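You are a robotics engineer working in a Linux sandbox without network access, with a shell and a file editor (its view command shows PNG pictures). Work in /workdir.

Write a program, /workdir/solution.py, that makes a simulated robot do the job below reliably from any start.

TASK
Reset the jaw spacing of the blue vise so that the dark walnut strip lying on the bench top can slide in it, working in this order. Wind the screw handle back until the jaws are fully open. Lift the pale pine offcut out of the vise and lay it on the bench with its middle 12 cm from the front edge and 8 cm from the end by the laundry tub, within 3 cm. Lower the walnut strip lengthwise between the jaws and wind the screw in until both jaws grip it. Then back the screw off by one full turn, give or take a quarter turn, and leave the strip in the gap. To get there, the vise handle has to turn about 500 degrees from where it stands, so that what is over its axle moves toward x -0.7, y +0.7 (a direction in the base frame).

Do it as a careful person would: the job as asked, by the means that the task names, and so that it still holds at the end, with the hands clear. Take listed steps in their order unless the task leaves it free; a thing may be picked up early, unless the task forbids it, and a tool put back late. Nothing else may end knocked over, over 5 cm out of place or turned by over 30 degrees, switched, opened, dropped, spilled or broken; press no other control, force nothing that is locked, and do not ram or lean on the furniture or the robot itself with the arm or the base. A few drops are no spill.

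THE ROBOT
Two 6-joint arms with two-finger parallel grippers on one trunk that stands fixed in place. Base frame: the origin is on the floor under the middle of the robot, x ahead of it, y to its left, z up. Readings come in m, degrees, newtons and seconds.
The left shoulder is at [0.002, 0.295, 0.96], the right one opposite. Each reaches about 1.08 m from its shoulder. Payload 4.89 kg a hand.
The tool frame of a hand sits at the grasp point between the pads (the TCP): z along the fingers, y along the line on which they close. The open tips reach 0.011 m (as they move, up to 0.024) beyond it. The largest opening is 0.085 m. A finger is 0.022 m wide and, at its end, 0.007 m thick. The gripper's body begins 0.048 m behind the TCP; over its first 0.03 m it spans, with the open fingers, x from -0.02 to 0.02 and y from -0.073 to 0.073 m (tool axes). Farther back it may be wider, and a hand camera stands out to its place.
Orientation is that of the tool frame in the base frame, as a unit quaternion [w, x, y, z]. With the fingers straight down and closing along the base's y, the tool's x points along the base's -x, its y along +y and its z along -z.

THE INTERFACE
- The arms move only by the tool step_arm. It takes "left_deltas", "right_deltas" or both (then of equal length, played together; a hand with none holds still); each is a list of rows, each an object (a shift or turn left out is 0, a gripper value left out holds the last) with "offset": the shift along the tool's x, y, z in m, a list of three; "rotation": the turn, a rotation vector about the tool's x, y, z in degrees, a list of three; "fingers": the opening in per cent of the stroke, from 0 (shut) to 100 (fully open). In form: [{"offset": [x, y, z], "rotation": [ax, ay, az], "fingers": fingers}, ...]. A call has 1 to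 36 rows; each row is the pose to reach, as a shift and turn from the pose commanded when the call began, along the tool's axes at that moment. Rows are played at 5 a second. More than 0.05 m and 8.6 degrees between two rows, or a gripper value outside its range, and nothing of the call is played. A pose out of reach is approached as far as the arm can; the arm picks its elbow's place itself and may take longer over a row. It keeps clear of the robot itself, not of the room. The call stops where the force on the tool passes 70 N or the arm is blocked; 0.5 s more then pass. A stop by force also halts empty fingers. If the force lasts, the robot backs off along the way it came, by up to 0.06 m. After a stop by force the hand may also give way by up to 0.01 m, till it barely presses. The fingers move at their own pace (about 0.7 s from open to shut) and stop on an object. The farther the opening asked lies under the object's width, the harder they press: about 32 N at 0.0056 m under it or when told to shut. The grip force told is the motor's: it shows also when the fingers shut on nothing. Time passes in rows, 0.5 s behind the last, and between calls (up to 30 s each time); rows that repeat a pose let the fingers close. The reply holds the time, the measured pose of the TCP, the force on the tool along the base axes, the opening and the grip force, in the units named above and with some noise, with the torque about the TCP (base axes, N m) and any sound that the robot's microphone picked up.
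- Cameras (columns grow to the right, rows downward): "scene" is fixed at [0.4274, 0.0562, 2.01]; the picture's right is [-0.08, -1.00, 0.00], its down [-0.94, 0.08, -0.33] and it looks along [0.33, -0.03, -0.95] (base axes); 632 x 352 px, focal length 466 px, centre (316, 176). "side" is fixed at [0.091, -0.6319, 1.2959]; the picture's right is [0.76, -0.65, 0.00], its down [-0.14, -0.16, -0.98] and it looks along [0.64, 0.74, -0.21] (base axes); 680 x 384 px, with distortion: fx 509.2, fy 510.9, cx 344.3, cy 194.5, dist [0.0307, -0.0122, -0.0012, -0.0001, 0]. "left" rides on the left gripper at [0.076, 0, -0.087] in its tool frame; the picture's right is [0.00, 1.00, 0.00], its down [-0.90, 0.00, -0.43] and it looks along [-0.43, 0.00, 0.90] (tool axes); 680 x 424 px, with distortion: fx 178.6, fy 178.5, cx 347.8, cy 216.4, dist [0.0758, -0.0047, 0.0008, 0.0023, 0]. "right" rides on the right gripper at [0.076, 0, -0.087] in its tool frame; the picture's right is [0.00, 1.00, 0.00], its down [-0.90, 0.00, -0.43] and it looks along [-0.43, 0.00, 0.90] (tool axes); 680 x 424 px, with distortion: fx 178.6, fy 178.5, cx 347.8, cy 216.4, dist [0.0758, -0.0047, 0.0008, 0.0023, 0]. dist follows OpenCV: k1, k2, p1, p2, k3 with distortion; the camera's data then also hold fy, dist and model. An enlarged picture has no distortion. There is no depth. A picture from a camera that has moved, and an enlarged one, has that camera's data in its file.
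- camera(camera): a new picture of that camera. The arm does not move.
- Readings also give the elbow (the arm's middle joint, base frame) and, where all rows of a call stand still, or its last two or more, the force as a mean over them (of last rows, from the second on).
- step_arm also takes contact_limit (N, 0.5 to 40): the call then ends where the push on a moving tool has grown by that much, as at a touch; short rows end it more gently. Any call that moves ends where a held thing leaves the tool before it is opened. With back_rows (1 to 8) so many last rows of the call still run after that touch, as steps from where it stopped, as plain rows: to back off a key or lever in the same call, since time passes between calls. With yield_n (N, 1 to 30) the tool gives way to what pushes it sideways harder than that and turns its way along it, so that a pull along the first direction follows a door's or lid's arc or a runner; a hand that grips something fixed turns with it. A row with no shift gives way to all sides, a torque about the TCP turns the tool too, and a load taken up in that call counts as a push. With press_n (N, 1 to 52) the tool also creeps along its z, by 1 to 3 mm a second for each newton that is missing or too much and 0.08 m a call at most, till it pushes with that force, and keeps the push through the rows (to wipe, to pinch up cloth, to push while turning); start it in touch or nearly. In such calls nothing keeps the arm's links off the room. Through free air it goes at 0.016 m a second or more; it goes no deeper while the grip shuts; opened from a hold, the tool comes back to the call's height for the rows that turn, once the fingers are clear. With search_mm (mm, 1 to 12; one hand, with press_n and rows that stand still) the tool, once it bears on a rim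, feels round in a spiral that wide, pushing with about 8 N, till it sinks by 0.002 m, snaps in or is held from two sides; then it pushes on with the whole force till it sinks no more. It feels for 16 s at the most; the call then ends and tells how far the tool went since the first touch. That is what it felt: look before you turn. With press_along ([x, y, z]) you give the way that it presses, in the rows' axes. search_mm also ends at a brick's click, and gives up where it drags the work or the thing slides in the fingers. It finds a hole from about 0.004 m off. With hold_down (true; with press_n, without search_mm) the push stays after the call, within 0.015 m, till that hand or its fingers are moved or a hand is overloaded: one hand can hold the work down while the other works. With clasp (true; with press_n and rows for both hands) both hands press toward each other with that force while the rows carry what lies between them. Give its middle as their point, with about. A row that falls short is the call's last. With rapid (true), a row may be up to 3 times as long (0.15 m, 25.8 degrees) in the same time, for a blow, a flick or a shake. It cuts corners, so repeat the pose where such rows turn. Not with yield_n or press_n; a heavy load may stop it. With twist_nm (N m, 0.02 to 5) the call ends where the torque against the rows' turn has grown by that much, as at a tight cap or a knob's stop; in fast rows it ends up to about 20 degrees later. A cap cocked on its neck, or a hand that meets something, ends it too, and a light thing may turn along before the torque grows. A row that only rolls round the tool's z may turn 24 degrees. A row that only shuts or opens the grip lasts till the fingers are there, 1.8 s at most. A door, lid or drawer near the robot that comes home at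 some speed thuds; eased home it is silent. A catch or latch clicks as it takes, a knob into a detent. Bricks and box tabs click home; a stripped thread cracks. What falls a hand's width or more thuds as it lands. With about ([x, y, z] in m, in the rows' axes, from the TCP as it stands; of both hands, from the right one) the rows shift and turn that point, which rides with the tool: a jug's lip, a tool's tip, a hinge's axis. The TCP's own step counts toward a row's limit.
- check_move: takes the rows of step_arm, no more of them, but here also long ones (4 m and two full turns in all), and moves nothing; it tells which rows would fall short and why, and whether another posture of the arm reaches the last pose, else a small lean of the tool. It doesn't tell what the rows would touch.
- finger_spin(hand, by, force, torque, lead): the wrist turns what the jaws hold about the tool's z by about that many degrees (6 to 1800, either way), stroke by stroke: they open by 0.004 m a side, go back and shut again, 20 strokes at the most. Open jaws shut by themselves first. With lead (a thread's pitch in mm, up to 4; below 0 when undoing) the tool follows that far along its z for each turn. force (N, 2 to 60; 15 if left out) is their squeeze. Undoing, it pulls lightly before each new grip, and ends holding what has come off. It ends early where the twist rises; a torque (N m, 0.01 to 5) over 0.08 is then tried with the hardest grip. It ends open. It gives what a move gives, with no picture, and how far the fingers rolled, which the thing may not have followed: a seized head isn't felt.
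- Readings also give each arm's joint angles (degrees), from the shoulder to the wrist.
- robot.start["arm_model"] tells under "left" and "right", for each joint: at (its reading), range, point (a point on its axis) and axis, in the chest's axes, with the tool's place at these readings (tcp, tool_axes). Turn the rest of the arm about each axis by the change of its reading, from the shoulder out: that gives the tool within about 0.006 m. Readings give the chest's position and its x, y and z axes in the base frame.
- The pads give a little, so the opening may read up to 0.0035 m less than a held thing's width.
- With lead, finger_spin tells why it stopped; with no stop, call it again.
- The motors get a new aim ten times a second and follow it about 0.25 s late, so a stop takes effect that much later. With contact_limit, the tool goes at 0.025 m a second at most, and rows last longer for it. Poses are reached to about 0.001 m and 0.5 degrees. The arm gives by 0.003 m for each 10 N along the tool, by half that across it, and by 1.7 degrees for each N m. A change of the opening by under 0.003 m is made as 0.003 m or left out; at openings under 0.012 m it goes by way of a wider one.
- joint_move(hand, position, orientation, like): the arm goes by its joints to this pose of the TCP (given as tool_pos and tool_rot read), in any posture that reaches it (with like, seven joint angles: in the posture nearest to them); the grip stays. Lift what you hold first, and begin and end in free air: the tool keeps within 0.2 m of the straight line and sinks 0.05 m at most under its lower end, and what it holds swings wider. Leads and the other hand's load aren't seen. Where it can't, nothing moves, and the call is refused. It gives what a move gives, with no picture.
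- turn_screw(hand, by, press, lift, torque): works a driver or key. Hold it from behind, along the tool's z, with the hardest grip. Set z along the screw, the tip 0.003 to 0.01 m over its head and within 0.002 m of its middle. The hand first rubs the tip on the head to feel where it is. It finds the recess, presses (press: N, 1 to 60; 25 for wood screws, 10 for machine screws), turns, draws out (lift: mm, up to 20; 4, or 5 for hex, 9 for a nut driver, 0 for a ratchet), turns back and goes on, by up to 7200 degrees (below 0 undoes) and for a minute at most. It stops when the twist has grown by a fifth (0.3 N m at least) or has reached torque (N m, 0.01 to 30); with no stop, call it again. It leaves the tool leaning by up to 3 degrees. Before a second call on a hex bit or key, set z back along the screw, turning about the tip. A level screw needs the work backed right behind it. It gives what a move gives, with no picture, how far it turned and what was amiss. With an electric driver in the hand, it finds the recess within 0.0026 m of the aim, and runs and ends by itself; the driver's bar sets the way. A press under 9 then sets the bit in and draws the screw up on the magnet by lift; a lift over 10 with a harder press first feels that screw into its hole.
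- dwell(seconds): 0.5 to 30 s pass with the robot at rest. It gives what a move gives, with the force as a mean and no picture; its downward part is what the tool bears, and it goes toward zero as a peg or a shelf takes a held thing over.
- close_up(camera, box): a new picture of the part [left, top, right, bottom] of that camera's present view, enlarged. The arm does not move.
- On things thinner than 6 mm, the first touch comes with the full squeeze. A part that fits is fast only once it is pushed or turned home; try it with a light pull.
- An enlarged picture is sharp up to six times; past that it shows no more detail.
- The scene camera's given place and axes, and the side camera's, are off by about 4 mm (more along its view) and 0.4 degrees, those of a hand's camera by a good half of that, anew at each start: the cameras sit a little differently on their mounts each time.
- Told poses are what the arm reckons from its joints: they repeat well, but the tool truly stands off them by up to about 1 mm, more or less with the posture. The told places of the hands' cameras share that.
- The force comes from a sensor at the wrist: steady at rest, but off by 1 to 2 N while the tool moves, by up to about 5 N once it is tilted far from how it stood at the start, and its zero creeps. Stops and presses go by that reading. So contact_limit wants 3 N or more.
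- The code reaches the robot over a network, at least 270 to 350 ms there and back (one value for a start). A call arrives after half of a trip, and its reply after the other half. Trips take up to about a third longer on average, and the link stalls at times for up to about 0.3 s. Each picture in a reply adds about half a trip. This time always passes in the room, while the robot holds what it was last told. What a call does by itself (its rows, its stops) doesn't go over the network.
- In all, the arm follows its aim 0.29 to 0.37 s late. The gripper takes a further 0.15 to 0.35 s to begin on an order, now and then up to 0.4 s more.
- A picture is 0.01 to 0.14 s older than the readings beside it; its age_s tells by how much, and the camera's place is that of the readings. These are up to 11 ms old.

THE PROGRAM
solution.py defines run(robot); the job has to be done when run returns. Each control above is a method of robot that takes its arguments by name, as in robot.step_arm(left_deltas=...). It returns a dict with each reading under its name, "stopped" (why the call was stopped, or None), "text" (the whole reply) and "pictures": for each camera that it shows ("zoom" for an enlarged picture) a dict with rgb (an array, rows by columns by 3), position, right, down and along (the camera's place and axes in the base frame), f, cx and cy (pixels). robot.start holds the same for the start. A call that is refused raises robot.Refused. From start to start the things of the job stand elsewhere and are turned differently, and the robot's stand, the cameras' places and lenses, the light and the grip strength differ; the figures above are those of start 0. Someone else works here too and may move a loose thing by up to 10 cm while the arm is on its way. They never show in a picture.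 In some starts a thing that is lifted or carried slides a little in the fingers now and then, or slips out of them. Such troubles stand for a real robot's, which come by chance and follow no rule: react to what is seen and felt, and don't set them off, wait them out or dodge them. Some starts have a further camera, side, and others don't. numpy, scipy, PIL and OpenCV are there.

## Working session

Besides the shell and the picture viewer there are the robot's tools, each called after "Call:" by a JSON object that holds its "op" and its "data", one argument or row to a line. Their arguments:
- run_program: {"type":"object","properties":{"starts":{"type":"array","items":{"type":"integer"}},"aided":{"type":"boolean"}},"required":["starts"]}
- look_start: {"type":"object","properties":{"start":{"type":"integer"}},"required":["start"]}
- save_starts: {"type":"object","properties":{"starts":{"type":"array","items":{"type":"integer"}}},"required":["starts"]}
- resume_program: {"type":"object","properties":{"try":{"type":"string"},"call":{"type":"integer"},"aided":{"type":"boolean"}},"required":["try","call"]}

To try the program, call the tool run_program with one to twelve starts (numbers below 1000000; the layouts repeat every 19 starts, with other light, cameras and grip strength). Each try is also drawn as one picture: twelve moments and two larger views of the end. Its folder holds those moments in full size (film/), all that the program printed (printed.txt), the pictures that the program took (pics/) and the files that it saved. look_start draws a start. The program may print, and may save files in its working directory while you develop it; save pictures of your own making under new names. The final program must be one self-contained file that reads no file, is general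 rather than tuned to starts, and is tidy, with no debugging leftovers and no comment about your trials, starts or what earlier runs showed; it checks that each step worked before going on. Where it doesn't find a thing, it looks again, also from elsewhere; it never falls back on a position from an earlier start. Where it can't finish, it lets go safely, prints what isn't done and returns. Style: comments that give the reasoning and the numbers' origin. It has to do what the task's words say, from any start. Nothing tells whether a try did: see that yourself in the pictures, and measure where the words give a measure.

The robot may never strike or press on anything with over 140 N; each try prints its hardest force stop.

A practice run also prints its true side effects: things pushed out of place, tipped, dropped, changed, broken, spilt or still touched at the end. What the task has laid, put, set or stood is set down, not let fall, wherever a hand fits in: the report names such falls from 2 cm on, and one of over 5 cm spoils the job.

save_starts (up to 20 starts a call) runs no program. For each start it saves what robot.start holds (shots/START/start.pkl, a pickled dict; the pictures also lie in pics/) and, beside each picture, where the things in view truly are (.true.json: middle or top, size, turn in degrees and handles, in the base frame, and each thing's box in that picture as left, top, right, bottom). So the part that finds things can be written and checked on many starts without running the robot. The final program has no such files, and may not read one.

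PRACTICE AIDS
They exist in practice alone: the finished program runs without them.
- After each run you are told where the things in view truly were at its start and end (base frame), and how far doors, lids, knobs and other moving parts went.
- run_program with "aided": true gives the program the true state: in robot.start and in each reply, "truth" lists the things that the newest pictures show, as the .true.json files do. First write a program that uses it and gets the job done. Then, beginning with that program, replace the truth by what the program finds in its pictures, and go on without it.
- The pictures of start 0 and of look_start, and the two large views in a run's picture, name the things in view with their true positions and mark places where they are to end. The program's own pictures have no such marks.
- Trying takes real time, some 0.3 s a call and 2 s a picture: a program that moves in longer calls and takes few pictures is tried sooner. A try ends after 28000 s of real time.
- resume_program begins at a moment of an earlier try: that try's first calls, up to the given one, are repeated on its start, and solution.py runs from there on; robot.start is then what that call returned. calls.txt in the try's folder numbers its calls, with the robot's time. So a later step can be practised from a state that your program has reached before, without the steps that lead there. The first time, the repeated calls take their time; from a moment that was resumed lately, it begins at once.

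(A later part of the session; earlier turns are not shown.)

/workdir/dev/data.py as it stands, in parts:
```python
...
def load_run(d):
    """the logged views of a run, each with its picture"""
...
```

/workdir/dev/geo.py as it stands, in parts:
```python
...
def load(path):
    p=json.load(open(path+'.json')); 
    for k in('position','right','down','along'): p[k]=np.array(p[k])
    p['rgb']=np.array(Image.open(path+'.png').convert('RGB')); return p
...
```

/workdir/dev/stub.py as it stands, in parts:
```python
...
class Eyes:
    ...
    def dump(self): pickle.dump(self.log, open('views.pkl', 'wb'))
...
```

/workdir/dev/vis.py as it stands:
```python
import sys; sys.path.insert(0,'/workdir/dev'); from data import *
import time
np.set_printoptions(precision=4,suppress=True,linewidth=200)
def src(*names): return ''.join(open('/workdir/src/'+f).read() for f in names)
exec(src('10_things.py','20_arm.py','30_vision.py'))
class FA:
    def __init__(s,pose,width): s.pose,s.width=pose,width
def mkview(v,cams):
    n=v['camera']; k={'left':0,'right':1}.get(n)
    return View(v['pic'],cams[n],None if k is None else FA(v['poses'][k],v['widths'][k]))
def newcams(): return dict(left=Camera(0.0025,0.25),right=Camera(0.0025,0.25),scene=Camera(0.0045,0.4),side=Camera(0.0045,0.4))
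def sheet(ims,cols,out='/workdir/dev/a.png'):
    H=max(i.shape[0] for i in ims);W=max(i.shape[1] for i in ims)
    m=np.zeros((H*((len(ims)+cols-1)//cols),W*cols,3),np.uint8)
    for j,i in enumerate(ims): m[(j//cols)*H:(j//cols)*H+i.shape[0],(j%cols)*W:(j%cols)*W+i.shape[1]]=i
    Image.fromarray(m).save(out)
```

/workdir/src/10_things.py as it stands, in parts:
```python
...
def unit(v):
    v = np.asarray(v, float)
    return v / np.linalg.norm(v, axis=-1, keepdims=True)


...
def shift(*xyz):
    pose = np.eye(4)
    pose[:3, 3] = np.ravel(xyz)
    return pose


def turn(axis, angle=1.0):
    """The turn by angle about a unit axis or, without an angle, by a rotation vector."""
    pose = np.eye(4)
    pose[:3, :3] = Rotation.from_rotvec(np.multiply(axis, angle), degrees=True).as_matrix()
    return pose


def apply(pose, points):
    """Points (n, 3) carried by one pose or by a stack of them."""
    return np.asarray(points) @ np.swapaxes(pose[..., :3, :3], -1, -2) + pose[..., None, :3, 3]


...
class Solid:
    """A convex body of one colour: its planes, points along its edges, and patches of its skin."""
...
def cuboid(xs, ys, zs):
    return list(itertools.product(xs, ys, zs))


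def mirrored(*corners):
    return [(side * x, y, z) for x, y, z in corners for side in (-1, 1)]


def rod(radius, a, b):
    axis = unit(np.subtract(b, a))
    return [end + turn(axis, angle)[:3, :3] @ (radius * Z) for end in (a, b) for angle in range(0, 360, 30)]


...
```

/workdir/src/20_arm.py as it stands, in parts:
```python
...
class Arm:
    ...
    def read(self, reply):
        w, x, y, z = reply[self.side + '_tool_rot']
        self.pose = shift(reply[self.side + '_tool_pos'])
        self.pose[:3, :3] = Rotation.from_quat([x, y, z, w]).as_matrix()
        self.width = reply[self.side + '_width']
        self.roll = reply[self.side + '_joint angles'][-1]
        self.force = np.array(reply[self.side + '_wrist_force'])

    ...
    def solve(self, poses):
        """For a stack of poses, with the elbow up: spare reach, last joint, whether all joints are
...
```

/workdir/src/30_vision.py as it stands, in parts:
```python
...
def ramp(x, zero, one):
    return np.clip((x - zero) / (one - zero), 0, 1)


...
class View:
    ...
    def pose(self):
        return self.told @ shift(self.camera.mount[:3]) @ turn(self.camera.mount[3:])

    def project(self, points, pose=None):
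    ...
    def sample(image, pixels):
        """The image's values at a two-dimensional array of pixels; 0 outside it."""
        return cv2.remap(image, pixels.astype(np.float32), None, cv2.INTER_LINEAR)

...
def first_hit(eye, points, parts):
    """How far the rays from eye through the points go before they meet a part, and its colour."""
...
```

View /workdir/dev/a.png

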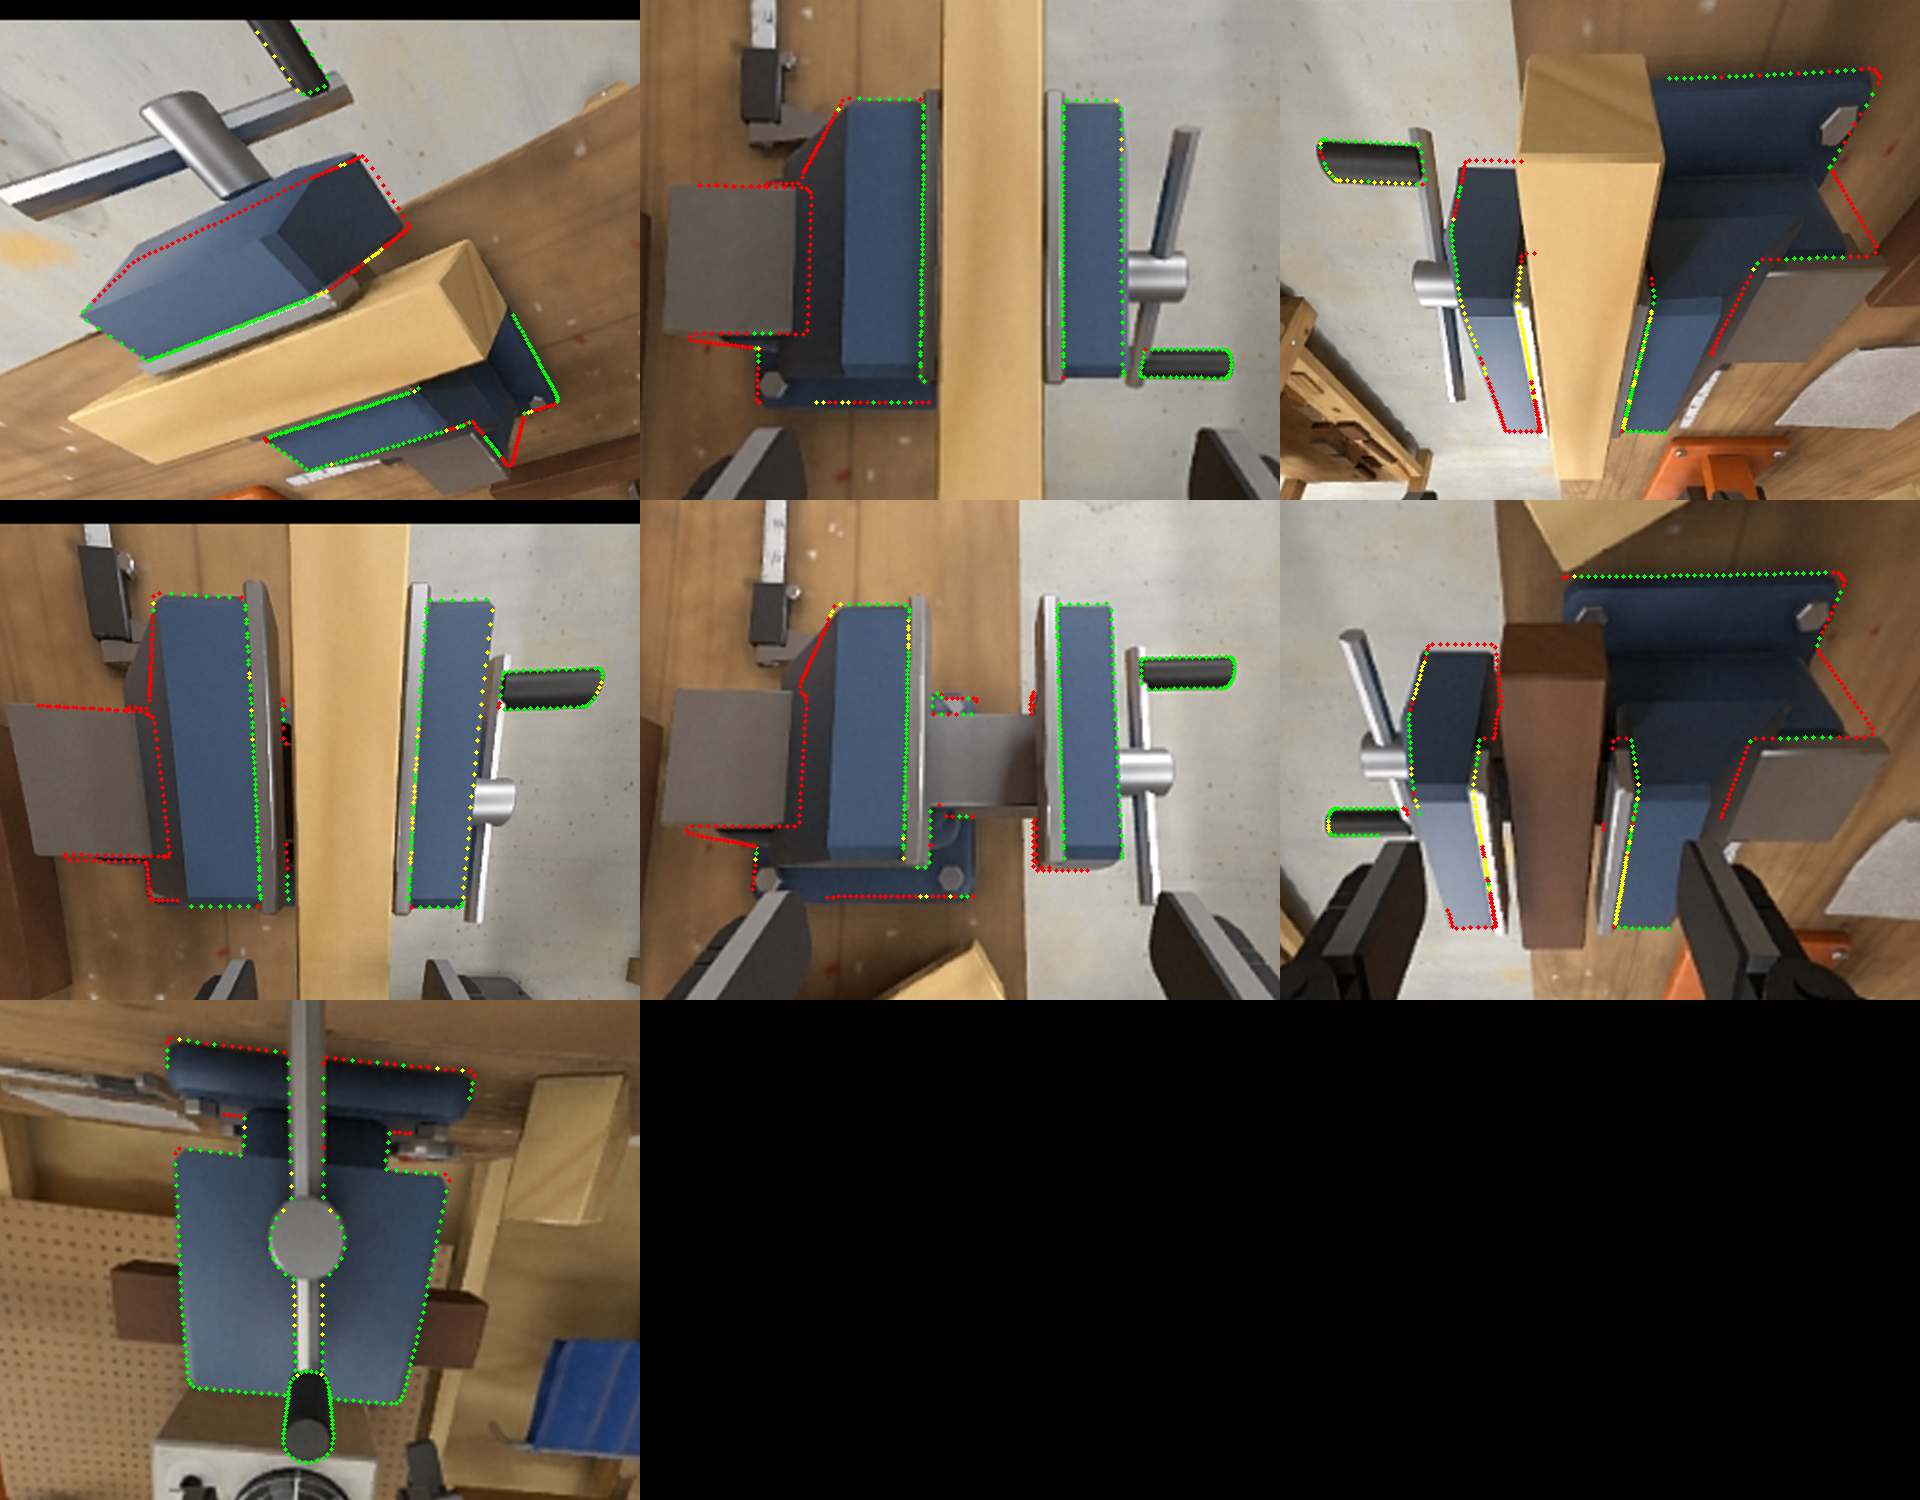

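```bash
cd /workdir; cat > dev/t2.py <<'E'
exec(open('/workdir/dev/vis.py').read())
L=load_run('runs/015_start2')
for k in ('vise handle','pine offcut'): print(L[0]['T'].get(k))
print(list(L[0]['T']))
for i,v in enumerate(L): print(i,v['camera'],v['tag'],os.path.basename(v['file']),np.round(v['pic']['position'],3),v['T'].get('vise handle',{}).get('now'),v['T'].get('vise handle',{}).get('pivot'))
ims=[]
F=turn(Z,-45)@shift(.7,.5734,.97)
cams=newcams()
for v in L:
    if any(s in v['file'] for s in('/003','/016','/089','/112','/014','/154')):
        w=mkview(v,cams); q=w.project(apply(F,cuboid((-.06,.06),(-.17,.13),(-.06,.08)))); c=(q.min(0)+q.max(0))/2; sc=min(950/(np.ptp(q[:,0])),640/(np.ptp(q[:,1])))*1.15
        A=np.array([[sc,0,475-sc*c[0]],[0,sc,320-sc*c[1]]]); im=cv2.warpAffine((255*(w.rgb/255)**.65).astype(np.uint8),A,(950,640),flags=cv2.INTER_CUBIC); ims.append(im)
sheet(ims[:6],2)
E
python3 dev/t2.py
```

```text
{'name': 'vise handle', 'centre': [0.813, -0.161, 0.96], 'handles': [[0.769, -0.156, 0.931]], 'moves': 'turns', 'axis': [0.71, 0.71, 0.0], 'pivot': [0.826, -0.164, 0.97], 'now': 499.8, 'shut_open': [0.0, 2820.0]}
{'name': 'pine offcut', 'centre': [0.887, -0.103, 1.03], 'size': [0.22, 0.038, 0.06], 'yaw': 135.0, 'tilt': 0, 'foot_top_z': [1.0, 1.06]}
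['vise handle', 'pine offcut', 'machine bench front', 'walnut offcut']
0 scene start 000_scene.png [ 0.414 -0.034  2.   ] 499.8 [0.826, -0.164, 0.97]
1 right start 000_right.png [ 0.335 -0.237  1.378] 499.8 [0.826, -0.164, 0.97]
2 left start 000_left.png [0.278 0.158 1.397] 499.8 [0.826, -0.164, 0.97]
3 side start 000_side.png [-0.148  0.95   1.348] 499.8 [0.826, -0.164, 0.97]
4 scene survey 001_scene.png [ 0.414 -0.034  2.   ] 499.8 [0.826, -0.164, 0.97]
5 left survey 003_left.png [ 0.709 -0.004  1.225] 499.8 [0.826, -0.164, 0.97]
6 right survey 009_right.png [ 0.708 -0.431  1.017] 499.8 [0.826, -0.164, 0.97]
7 right survey 011_right.png [ 0.634 -0.356  0.923] 499.8 [0.826, -0.164, 0.97]
8 right survey 014_right.png [ 0.559 -0.282  1.018] 499.8 [0.826, -0.164, 0.97]
9 left survey 016_left.png [ 0.844 -0.066  1.253] 499.8 [0.826, -0.164, 0.97]
10 left survey 021_left.png [0.768 0.007 1.167] 499.8 [0.826, -0.164, 0.97]
11 right open_vise 058_right.png [ 0.769 -0.412  0.967] 0.0 [0.82, -0.17, 0.97]
12 right open_vise 061_right.png [ 0.634 -0.357  0.924] 0.0 [0.82, -0.17, 0.97]
13 left lay_pine 062_left.png [0.768 0.007 1.167] 0.0 [0.82, -0.17, 0.97]
14 scene lay_pine 063_scene.png [ 0.414 -0.034  2.   ] 0.0 [0.82, -0.17, 0.97]
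15 left lay_pine 067_left.png [ 0.838 -0.072  1.24 ] 0.0 [0.82, -0.17, 0.97]
16 scene lay_pine 068_scene.png [ 0.414 -0.034  2.   ] 0.0 [0.82, -0.17, 0.97]
17 left lay_pine 070_left.png [ 0.858 -0.086  1.192] 0.0 [0.82, -0.17, 0.97]
18 scene lay_pine 071_scene.png [ 0.414 -0.034  2.   ] 0.0 [0.82, -0.17, 0.97]
19 left lay_pine 076_left.png [ 0.849 -0.08   1.211] 0.0 [0.82, -0.17, 0.97]
20 left lay_pine 080_left.png [0.836 0.108 1.076] 0.0 [0.82, -0.17, 0.97]
21 left lay_pine 082_left.png [0.836 0.107 1.042] 0.0 [0.82, -0.17, 0.97]
22 left lay_pine 086_left.png [0.838 0.114 1.14 ] 0.0 [0.82, -0.17, 0.97]
23 scene lay_pine 087_scene.png [ 0.414 -0.034  2.   ] 0.0 [0.82, -0.17, 0.97]
24 left lay_pine 089_left.png [ 0.834 -0.059  1.235] 0.0 [0.82, -0.17, 0.97]
25 left seat_walnut 090_left.png [ 0.834 -0.059  1.235] 0.0 [0.82, -0.17, 0.97]
26 scene seat_walnut 091_scene.png [ 0.414 -0.034  2.   ] 0.0 [0.82, -0.17, 0.97]
27 left seat_walnut 095_left.png [0.886 0.242 1.082] 0.0 [0.82, -0.17, 0.97]
28 scene seat_walnut 096_scene.png [ 0.414 -0.034  2.   ] 0.0 [0.82, -0.17, 0.97]
29 left seat_walnut 098_left.png [0.894 0.237 1.034] 0.0 [0.82, -0.17, 0.97]
30 scene seat_walnut 099_scene.png [ 0.414 -0.034  2.   ] 0.0 [0.82, -0.17, 0.97]
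31 left seat_walnut 104_left.png [0.857 0.247 1.16 ] 0.0 [0.82, -0.17, 0.97]
32 left seat_walnut 106_left.png [0.75  0.025 1.16 ] 0.0 [0.82, -0.17, 0.97]
33 left seat_walnut 109_left.png [0.75  0.025 1.084] 0.0 [0.82, -0.17, 0.97]
34 left seat_walnut 112_left.png [0.742 0.032 1.181] 0.0 [0.82, -0.17, 0.97]
35 scene seat_walnut 113_scene.png [ 0.414 -0.034  2.   ] 0.0 [0.82, -0.17, 0.97]
36 right seat_walnut 114_right.png [ 0.634 -0.357  0.924] 0.0 [0.82, -0.17, 0.97]
37 right clamp 154_right.png [ 0.68  -0.31   0.953] 624.6 [0.828, -0.162, 0.97]
38 left clamp 155_left.png [0.742 0.032 1.181] 624.6 [0.828, -0.162, 0.97]
39 right back_off 181_right.png [ 0.677 -0.314  0.953] 265.1 [0.823, -0.167, 0.97]
40 left back_off 182_left.png [0.742 0.032 1.181] 265.1 [0.823, -0.167, 0.97]
41 scene back_off 183_scene.png [ 0.414 -0.034  2.   ] 265.1 [0.823, -0.167, 0.97]
```

View /workdir/dev/a.png

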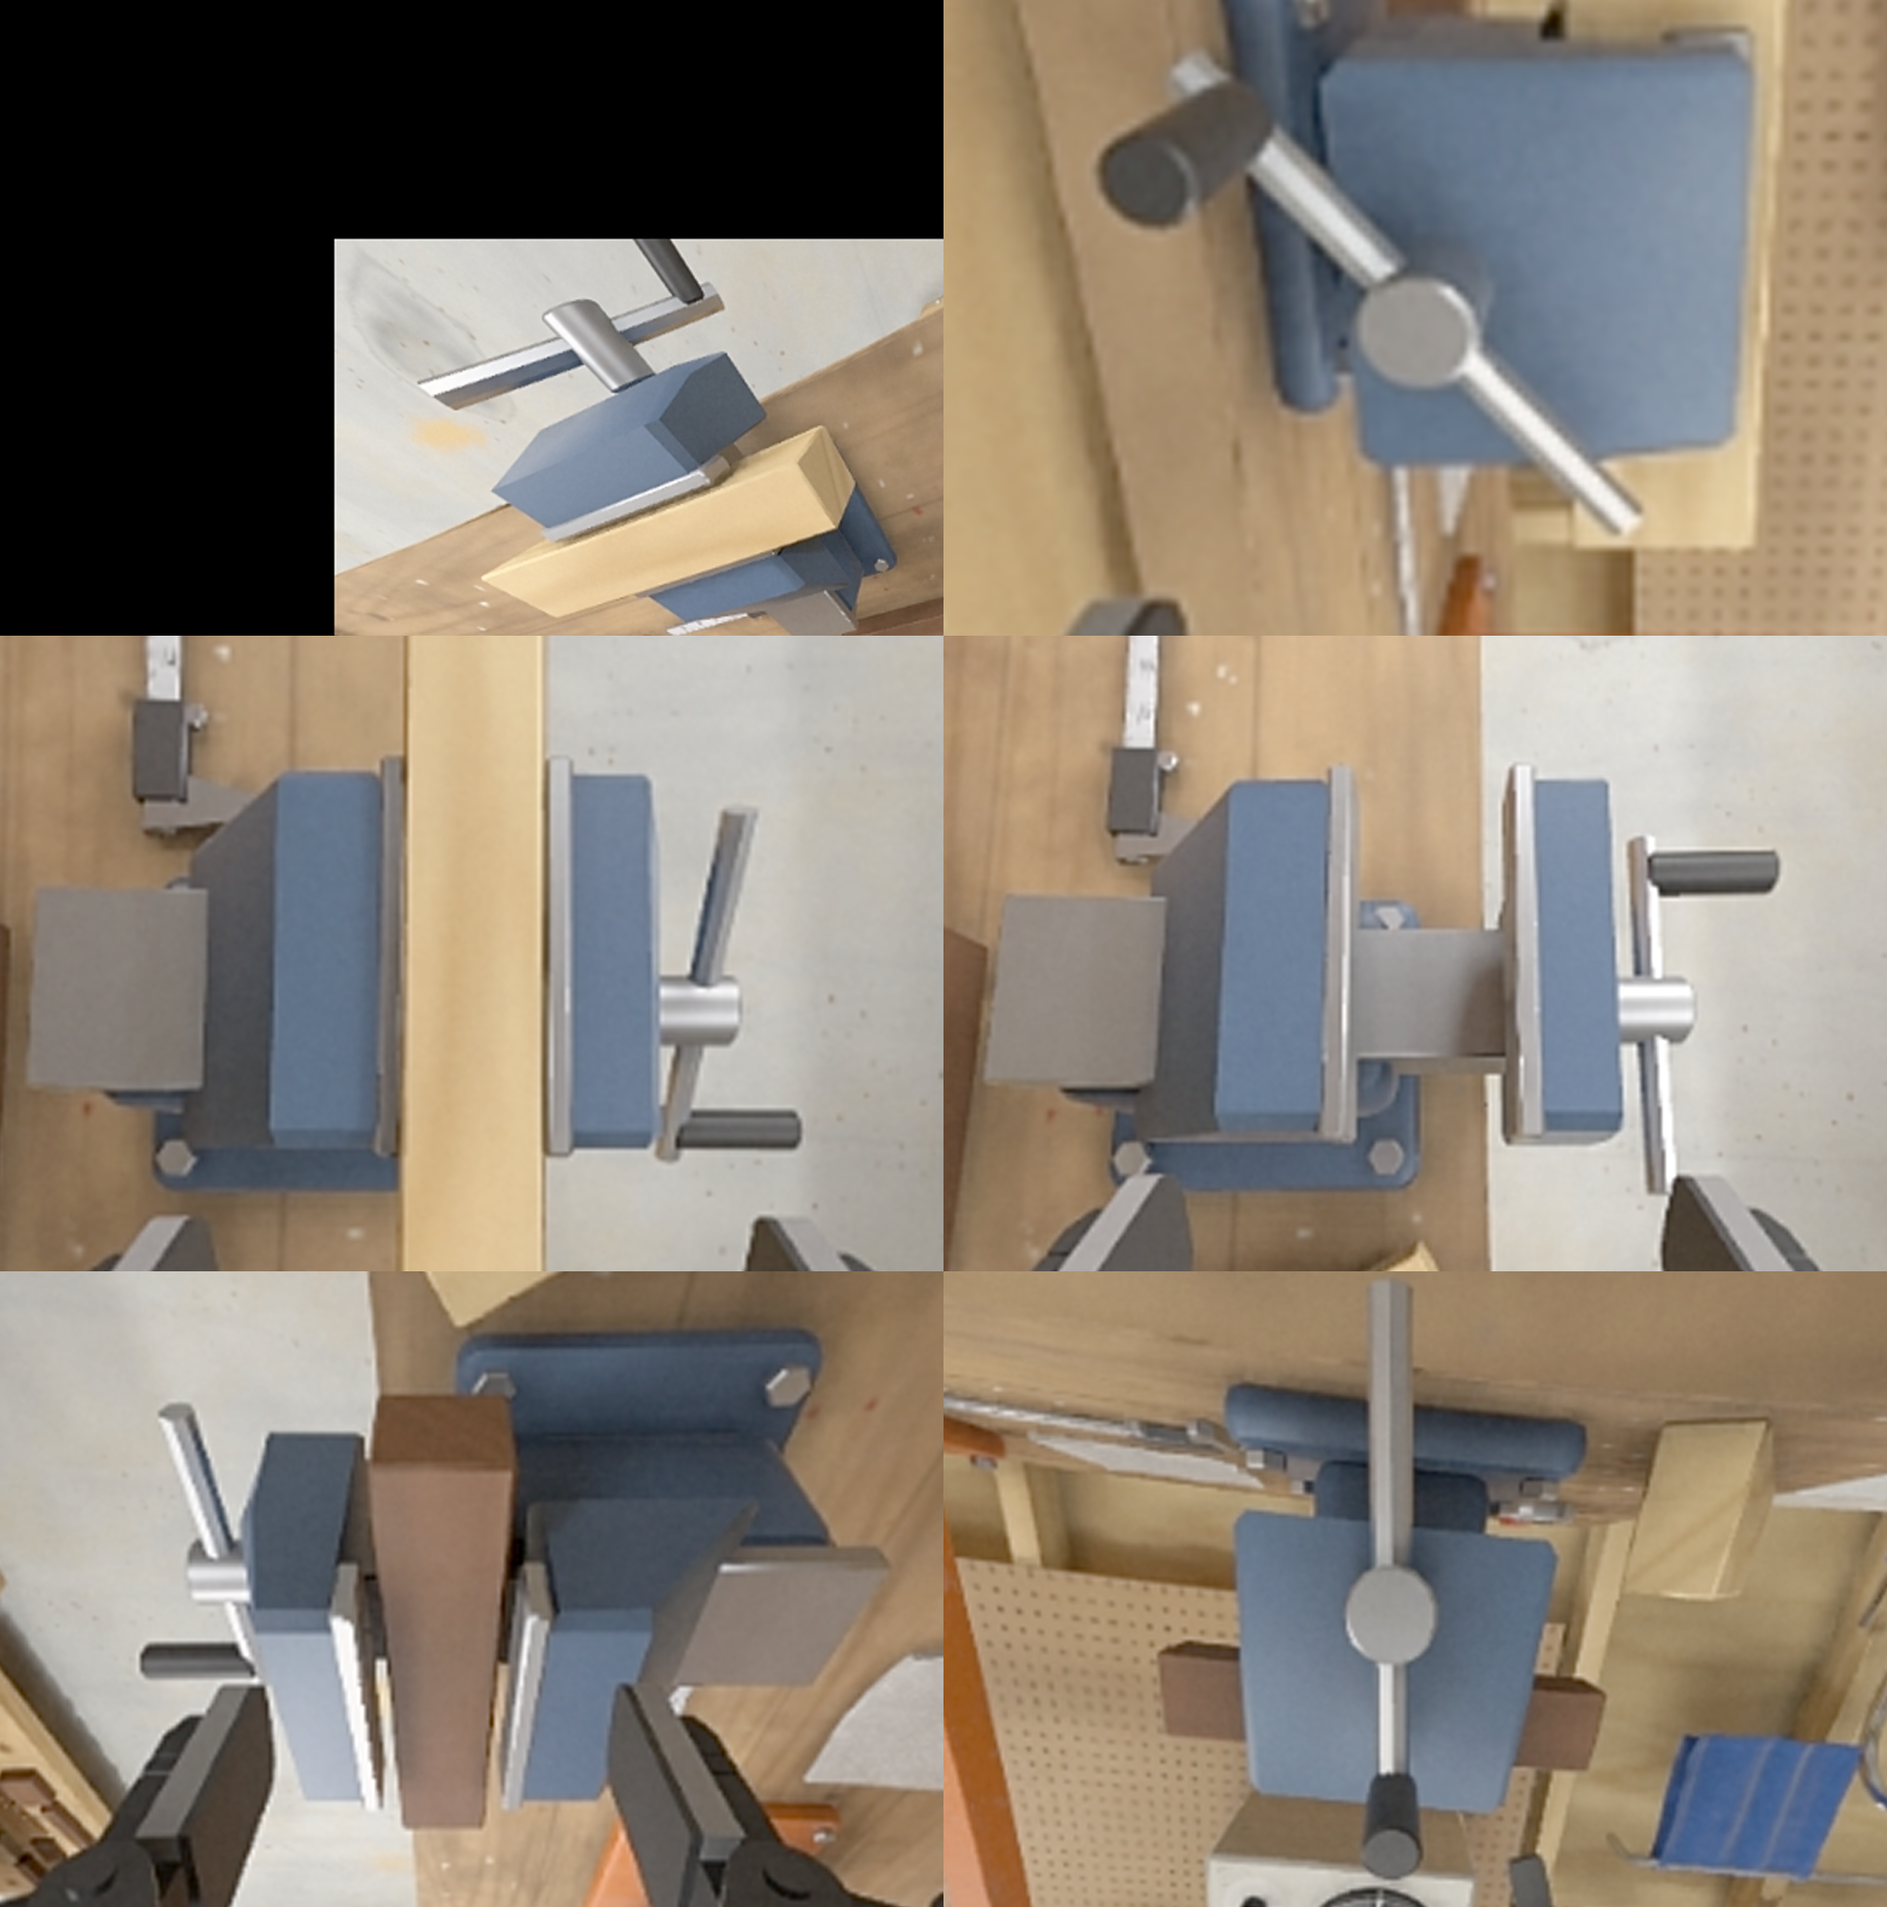

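```bash
cd /workdir; cat > dev/calib.py <<'E'
exec(open('/workdir/dev/vis.py').read())
D=dict(fx=.071,fy0=-.02,fy1=.13,fz=-.057,fc=.004, bx=.038,by0=-.002,by1=.125,bz=.025,
 jx=.055,ch=.004,chz=.005,pl=.007,top=.079,jy=.037,jby=.085,jbz=0.01, px=.057,pz=.052,pt=.079,
 ax=.034,ay0=.07,ay1=.135,az=.034, sx=.024, my=.030,mm=.043,mmz=.035,mb=.041,mz=-.026,cb=.005, hr=.0135,hy=.084,br=.006,bl=.075,bary=.064,kr=.0087,cr=.06,ky=.119)
if os.path.exists('dev/dims.json') and 'fresh' not in sys.argv: D.update(json.load(open('dev/dims.json')))
def corners(D):
    g=type('G',(),D)
    f=lambda z:g.my+(g.mm-g.my)*(g.top-z)/(g.top-g.mmz); b=lambda z:g.mb+(g.mm-g.mb)*(z-g.mz)/(g.mmz-g.mz)
    return [(0,'blue',mirrored(*[(x,y,z) for z in(-.07,g.fz) for x,y in((g.fx-g.fc,g.fy0),(g.fx,g.fy0+g.fc),(g.fx,g.fy1-g.fc),(g.fx-g.fc,g.fy1))])),
     (0,'blue',cuboid((-g.bx,g.bx),(g.by0,g.by1),(g.fz-.001,g.bz))),
     (0,'blue',mirrored((g.jx-g.ch,g.pl,g.top),(g.jx-g.ch,g.jy,g.top),(g.jx,g.pl,g.top-g.chz),(g.jx,g.jy+g.chz*(g.jby-g.jy)/(g.top-g.jbz),g.top-g.chz),(g.jx,g.pl,g.jbz),(g.jx,g.jby,g.jbz))),
     (0,None,cuboid((-g.px,g.px),(0,g.pl),(g.pz,g.pt))),
     (0,None,cuboid((-g.ax,g.ax),(g.ay0,g.ay1),(g.az-.008,g.az))),
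     (1,None,cuboid((-g.sx,g.sx),(-g.pl,.06),(-.012,.03))),
     (1,None,cuboid((-g.px,g.px),(0,-g.pl),(g.pz,g.pt))),
     (1,'blue',mirrored((g.jx-g.ch,-g.pl,g.top),(g.jx-g.ch,-g.my,g.top),(g.jx,-g.pl,g.top-g.chz),(g.jx,-f(g.top-g.chz),g.top-g.chz),(g.jx,-g.mm,g.mmz),(g.jx,-b(g.mz+g.cb),g.mz+g.cb),(g.jx,-g.pl,g.mz+g.cb),(g.jx-g.ch,-g.mb,g.mz),(g.jx-g.ch,-g.pl,g.mz))),
     (2,None,rod(g.hr,(0,-.035,0),(0,-g.hy,0))),
     (2,None,rod(g.br,(-g.bl,-g.bary,0),(g.bl,-g.bary,0))),
     (2,'black',rod(g.kr,(g.cr,-g.bary-g.br,0),(g.cr,-g.ky,0)))]
FACE=0.5734
def frames(T,now,dy=0,g0=.0484):
    piv=np.array(T['vise handle']['pivot']); u=(piv[0]-piv[1])/2**.5; u=0.75 if u>.73 else .7
    F=turn(Z,-45)@shift(u,FACE+dy,.97); M=F@shift(0,-(g0-now/360*.006),0)
    return [F,M,M@turn(Y,-(720-now))]
def blocks(v,last):
    for n in('pine offcut','walnut offcut'):
        if n in v['T']: last[n]=v['T'][n]
    return [(shift(x['centre'])@turn(Z,x['yaw']),Solid(None,cuboid(*[(-s/2,s/2) for s in x['size']]))) for x in last.values()]
def anymarks(self,parts,screens,reach):
    eye=self.pose[:3,3]
    part=np.concatenate([np.full(len(s.edge),i) for i,(_,s) in enumerate(parts)]); idx=np.arange(len(part))
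    points=np.concatenate([apply(p,s.edge) for p,s in parts]); along=np.concatenate([s.tangent@p[:3,:3].T for p,s in parts])
    aside=np.cross(along,unit(points-eye)); far=np.linalg.norm(points-eye,axis=1)
    sides=[first_hit(eye,points+s*1e-4*aside,list(parts)+list(screens)) for s in(-1,1)]
    seen=(np.minimum(sides[0][0],sides[1][0])>far-.002)&(np.linalg.norm(aside,axis=1)>.3)
    sil=np.maximum(sides[0][0],sides[1][0])>far+.004
    seen&=sil|(part<8)
    pixel=self.project(points); t=unit(self.project(points+1e-4*along)-pixel+1e-9); across=t[:,::-1]*[1,-1]
    seen&=self.sample(self.free,pixel[:,None]+across[:,None]*[[-2],[0],[2]]).min(1)>.9
    u=np.flatnonzero(seen)
    if not len(u): return idx[:0],part[:0],across[:0],far[:0],far[:0]
    span=np.clip(reach*self.focal[0]/far[u],1.2,25); off=np.arange(-np.ceil(span.max())-1,np.ceil(span.max())+1.1,.25)
    line=pixel[u,None]+off[:,None]*across[u,None]; rgb=np.mean([self.sample(self.rgb,line+k*t[u,None]) for k in(-1,0,1)],0)
    sl=np.linalg.norm(rgb[:,4:]-rgb[:,:-4],axis=-1); off=off[2:-2]; sl=cv2.GaussianBlur(sl,(5,1),1.2)
    pk=np.zeros_like(sl); m=sl[:,1:-1]; pk[:,1:-1]=(m>=sl[:,:-2])&(m>sl[:,2:]); st=pk*sl/(sl+15)*(abs(off)<=span[:,None])
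    b=np.argmax(st*np.exp(-.7*(off/span[:,None])**2),1)
    return u,part[u],across[u],(across[u]*pixel[u]).sum(1)+off[b],ramp(st[np.arange(len(u)),b],.15,.5)*np.where(sil[u],1,.6)
data=[]
for d in sorted(glob.glob('runs/015*'))+['runs/014_start1']:
    L=load_run(d); cams=newcams(); last={}; now=499.8; T0=L[0]['T']
    for c in cams.values(): c.slack[:3]=.0015
    for v in L:
        if 'vise handle' in v['T']: now=v['T']['vise handle']['now']
        scr=blocks(v,last)
        if v['tag']=='start' or v['camera']=='scene' or v['widths'][0]<.05 and v['camera']=='left': continue
        if np.linalg.norm(v['pic']['position']-[.88,-.11,1.03])>.36: continue
        data.append((mkview(v,cams),T0,now,scr,v['file']))
print(len(data))
names=list(D); allc=list({id(x[0].camera):x[0].camera for x in data}.values())
def bary(solid,C):
    C=np.array(C,float); W=np.zeros((len(solid.edge),len(C)))
    for k,(p,t) in enumerate(zip(solid.edge,solid.tangent)):
        on=np.flatnonzero(np.linalg.norm(np.cross(C-p,t),axis=1)<1e-7); s=(C[on]-p)@t; a,b=on[s.argmin()],on[s.argmax()]; w=-s.min()/(s.max()-s.min()); W[k,a]=1-w; W[k,b]=w
    return W
x0=np.array([D[n] for n in names]+[-.001,.0484]); slack=np.r_[np.full(len(names),.004),.001,.0003,np.concatenate([c.slack for c in allc])]
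x=np.zeros(len(slack)); n=len(x0)
for it,reach in enumerate((.004,.004,.003,.003,.003,.002,.002,.002,.002)):
    p=x0+x[:n]; CS=corners(dict(zip(names,p))); S=[Solid(c,C) for _,c,C in CS]; Ws=[bary(s,C[2]) for s,C in zip(S,CS)]
    M=[]
    for view,T0,now,scr,f in data:
        Fr=frames(T0,now,*p[-2:]); idx,part,across,step,w=anymarks(view,[(Fr[c[0]],s) for c,s in zip(CS,S)],scr,reach)
        M.append((np.array([CS[i][0] for i in part],int),idx,across,step,w,part))
    def misses(x):
        p=x0+x[:n]; E=np.concatenate([W@np.array(C[2]) for W,C in zip(Ws,corners(dict(zip(names,p))))])
        for i,c in enumerate(allc): c.mount=x[n+6*i:n+6*i+6]
        return np.concatenate([(view.project(apply(np.array(frames(T0,now,*p[-2:]))[m[0]],E[m[1]][:,None])[:,0])*m[2]).sum(1)-m[3] for (view,T0,now,_,_),m in zip(data,M)])
    w=np.concatenate([m[4]*80/max(len(m[4]),80) for m in M])
    r=misses(x); J=np.transpose([misses(x+.01*s)-r for s in np.diag(slack)])/.01
    for scale in np.array([3,2,1,1,1])*max(.6,reach/.004):
        r=misses(x); t=w/(1+(r/scale)**2)**2; N=J.T@(J*t[:,None])+np.eye(len(x)); x=x-slack*np.linalg.solve(N,J.T@(t*r)+x/slack)
    r=misses(x); ww=np.concatenate([m[4] for m in M]); print(reach,len(r),np.mean((abs(r)<1)&(ww>.3)),np.median(abs(r[ww>.3])))
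p=x0+x[:n]; sd=slack*np.sqrt(np.diag(np.linalg.inv(N)))
print(', '.join('%s %.1f(%.1f)'%(a,b*1e3,c*1e3) for a,b,c in zip(names+['dy','g0'],p,sd)))
for c in allc: print(c.mount*[1e3,1e3,1e3,1,1,1])
json.dump(dict(zip(names,p)),open('dev/dims.json','w'))
k=0; ims=[]; seenf=set()
for (view,T0,now,scr,f),m in zip(data,M):
    rr=r[k:k+len(m[3])]; k+=len(m[3])
    if not any(s in f for s in('2/pics/003','2/pics/011','2/pics/016','2/pics/021','2/pics/089','2/pics/112','2/pics/014','2/pics/154','2/pics/009')): continue
    E=np.concatenate([W@np.array(C[2]) for W,C in zip(Ws,corners(dict(zip(names,p))))])
    q=view.project(apply(np.array(frames(T0,now,*p[-2:]))[m[0]],E[m[1]][:,None])[:,0]); c=(q.min(0)+q.max(0))/2; sc=min(600/(np.ptp(q[:,0])+10),480/(np.ptp(q[:,1])+10))
    A=np.array([[sc,0,320-sc*c[0]],[0,sc,250-sc*c[1]]]); im=cv2.warpAffine((255*(view.rgb/255)**.65).astype(np.uint8),A,(640,500),flags=cv2.INTER_CUBIC)
    for a,e,ww in zip(q@A[:,:2].T+A[:,2],rr,m[4]): cv2.circle(im,tuple(np.round(a).astype(int).tolist()),1,(255,0,0) if ww<.15 else (0,255,0) if abs(e)<.7 else (255,255,0),-1)
    ims.append(im)
sheet(ims,3)
E
time python3 dev/calib.py fresh; python3 dev/calib.py | tail -n 10
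```

```text
66
0.004 37368 0.5225326482551916 0.6256183949076899
0.004 37253 0.5915228303760771 0.5470532395144687
0.003 37496 0.6253200341369746 0.4846737151103042
0.003 37645 0.6404568999867181 0.4863799399268487
0.003 37423 0.6556663014723566 0.4779504550080276
0.002 37291 0.6628677160709018 0.4057164259835986
0.002 37312 0.6694361063464837 0.38246825012959107
0.002 37334 0.6738629667327369 0.36497735995050107
0.002 37326 0.6757488078015325 0.32915273872620787
fx 71.1(0.1), fy0 -16.0(0.3), fy1 130.1(0.2), fz -52.9(0.2), fc 3.0(0.4), bx 36.9(0.2), by0 -5.1(0.6), by1 124.8(0.2), bz 22.8(0.4), jx 54.8(0.1), ch 4.9(0.3), chz 4.3(0.4), pl 6.7(0.1), top 80.5(0.2), jy 37.1(0.2), jby 89.8(0.4), jbz 14.1(0.5), px 56.7(0.3), pz 57.8(0.6), pt 81.2(0.3), ax 35.5(0.1), ay0 74.3(0.3), ay1 132.2(0.2), az 35.4(0.2), sx 24.7(0.4), my 29.1(0.2), mm 40.5(0.4), mmz 37.1(1.1), mb 41.8(0.6), mz -25.8(0.2), cb 6.9(0.7), hr 13.9(0.2), hy 78.1(0.3), br 3.9(0.1), bl 75.2(0.3), bary 64.3(0.2), kr 8.8(0.1), cr 60.7(0.2), ky 118.4(0.3), dy -0.9(0.1), g0 48.9(0.2)
[-0.0611  0.1627  0.5212 -0.1755 -0.0401  0.1031]
[ 0.7297  1.5047 -1.324  -0.0687  0.0859  0.0509]
[ 0.0499 -0.7172  4.7724 -0.0664 -0.0193 -0.0665]
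[ 0.8092  1.1569  0.0177 -0.016   0.0965  0.0134]
[ 1.1981  0.8237  1.2203 -0.0593 -0.0808  0.1605]
[ 1.174   1.7412 -1.4482  0.0179  0.0362  0.1072]
[-0.0739  0.4778  1.0198 -0.076  -0.0012  0.0464]
[-1.141   1.1351 -0.3403 -0.2059 -0.0473  0.0119]
0.002 36858 0.6959140485104998 0.2747827422961393
fx 71.1(0.1), fy0 -15.7(0.3), fy1 129.6(0.2), fz -52.7(0.2), fc 2.7(0.4), bx 36.8(0.2), by0 -5.3(0.5), by1 125.2(0.2), bz 22.8(0.4), jx 54.9(0.1), ch 5.1(0.3), chz 4.1(0.4), pl 6.7(0.1), top 80.4(0.2), jy 37.1(0.2), jby 89.4(0.5), jbz 15.1(0.6), px 56.8(0.3), pz 58.3(0.5), pt 81.1(0.3), ax 35.5(0.1), ay0 74.3(0.3), ay1 131.8(0.2), az 35.4(0.2), sx 24.7(0.3), my 29.1(0.2), mm 38.0(0.6), mmz 35.5(3.3), mb 43.5(0.7), mz -25.6(0.2), cb 7.2(0.6), hr 14.0(0.2), hy 77.9(0.3), br 3.9(0.1), bl 74.9(0.3), bary 64.3(0.2), kr 8.8(0.1), cr 60.6(0.2), ky 118.3(0.3), dy -0.9(0.1), g0 48.8(0.2)
[-0.2655  0.5756  0.9603 -0.0716  0.024   0.0831]
[ 0.6877  1.4879 -1.1634 -0.081   0.1037  0.0324]
[-0.4117 -0.6796  5.2305 -0.0323  0.059   0.0321]
[0.7946 1.0684 0.5755 0.0035 0.0967 0.0205]
[ 1.2946  1.3567  1.5612  0.0676 -0.0979  0.1089]
[ 1.2527  1.8825 -1.4712  0.009   0.0242  0.139 ]
[-0.1661  0.3316  0.8729 -0.1176 -0.0114  0.0705]
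[-1.185   1.1824 -0.5207 -0.2032 -0.0495  0.0129]
real	0m22.393s
user	0m23.440s
sys	0m0.816s
```

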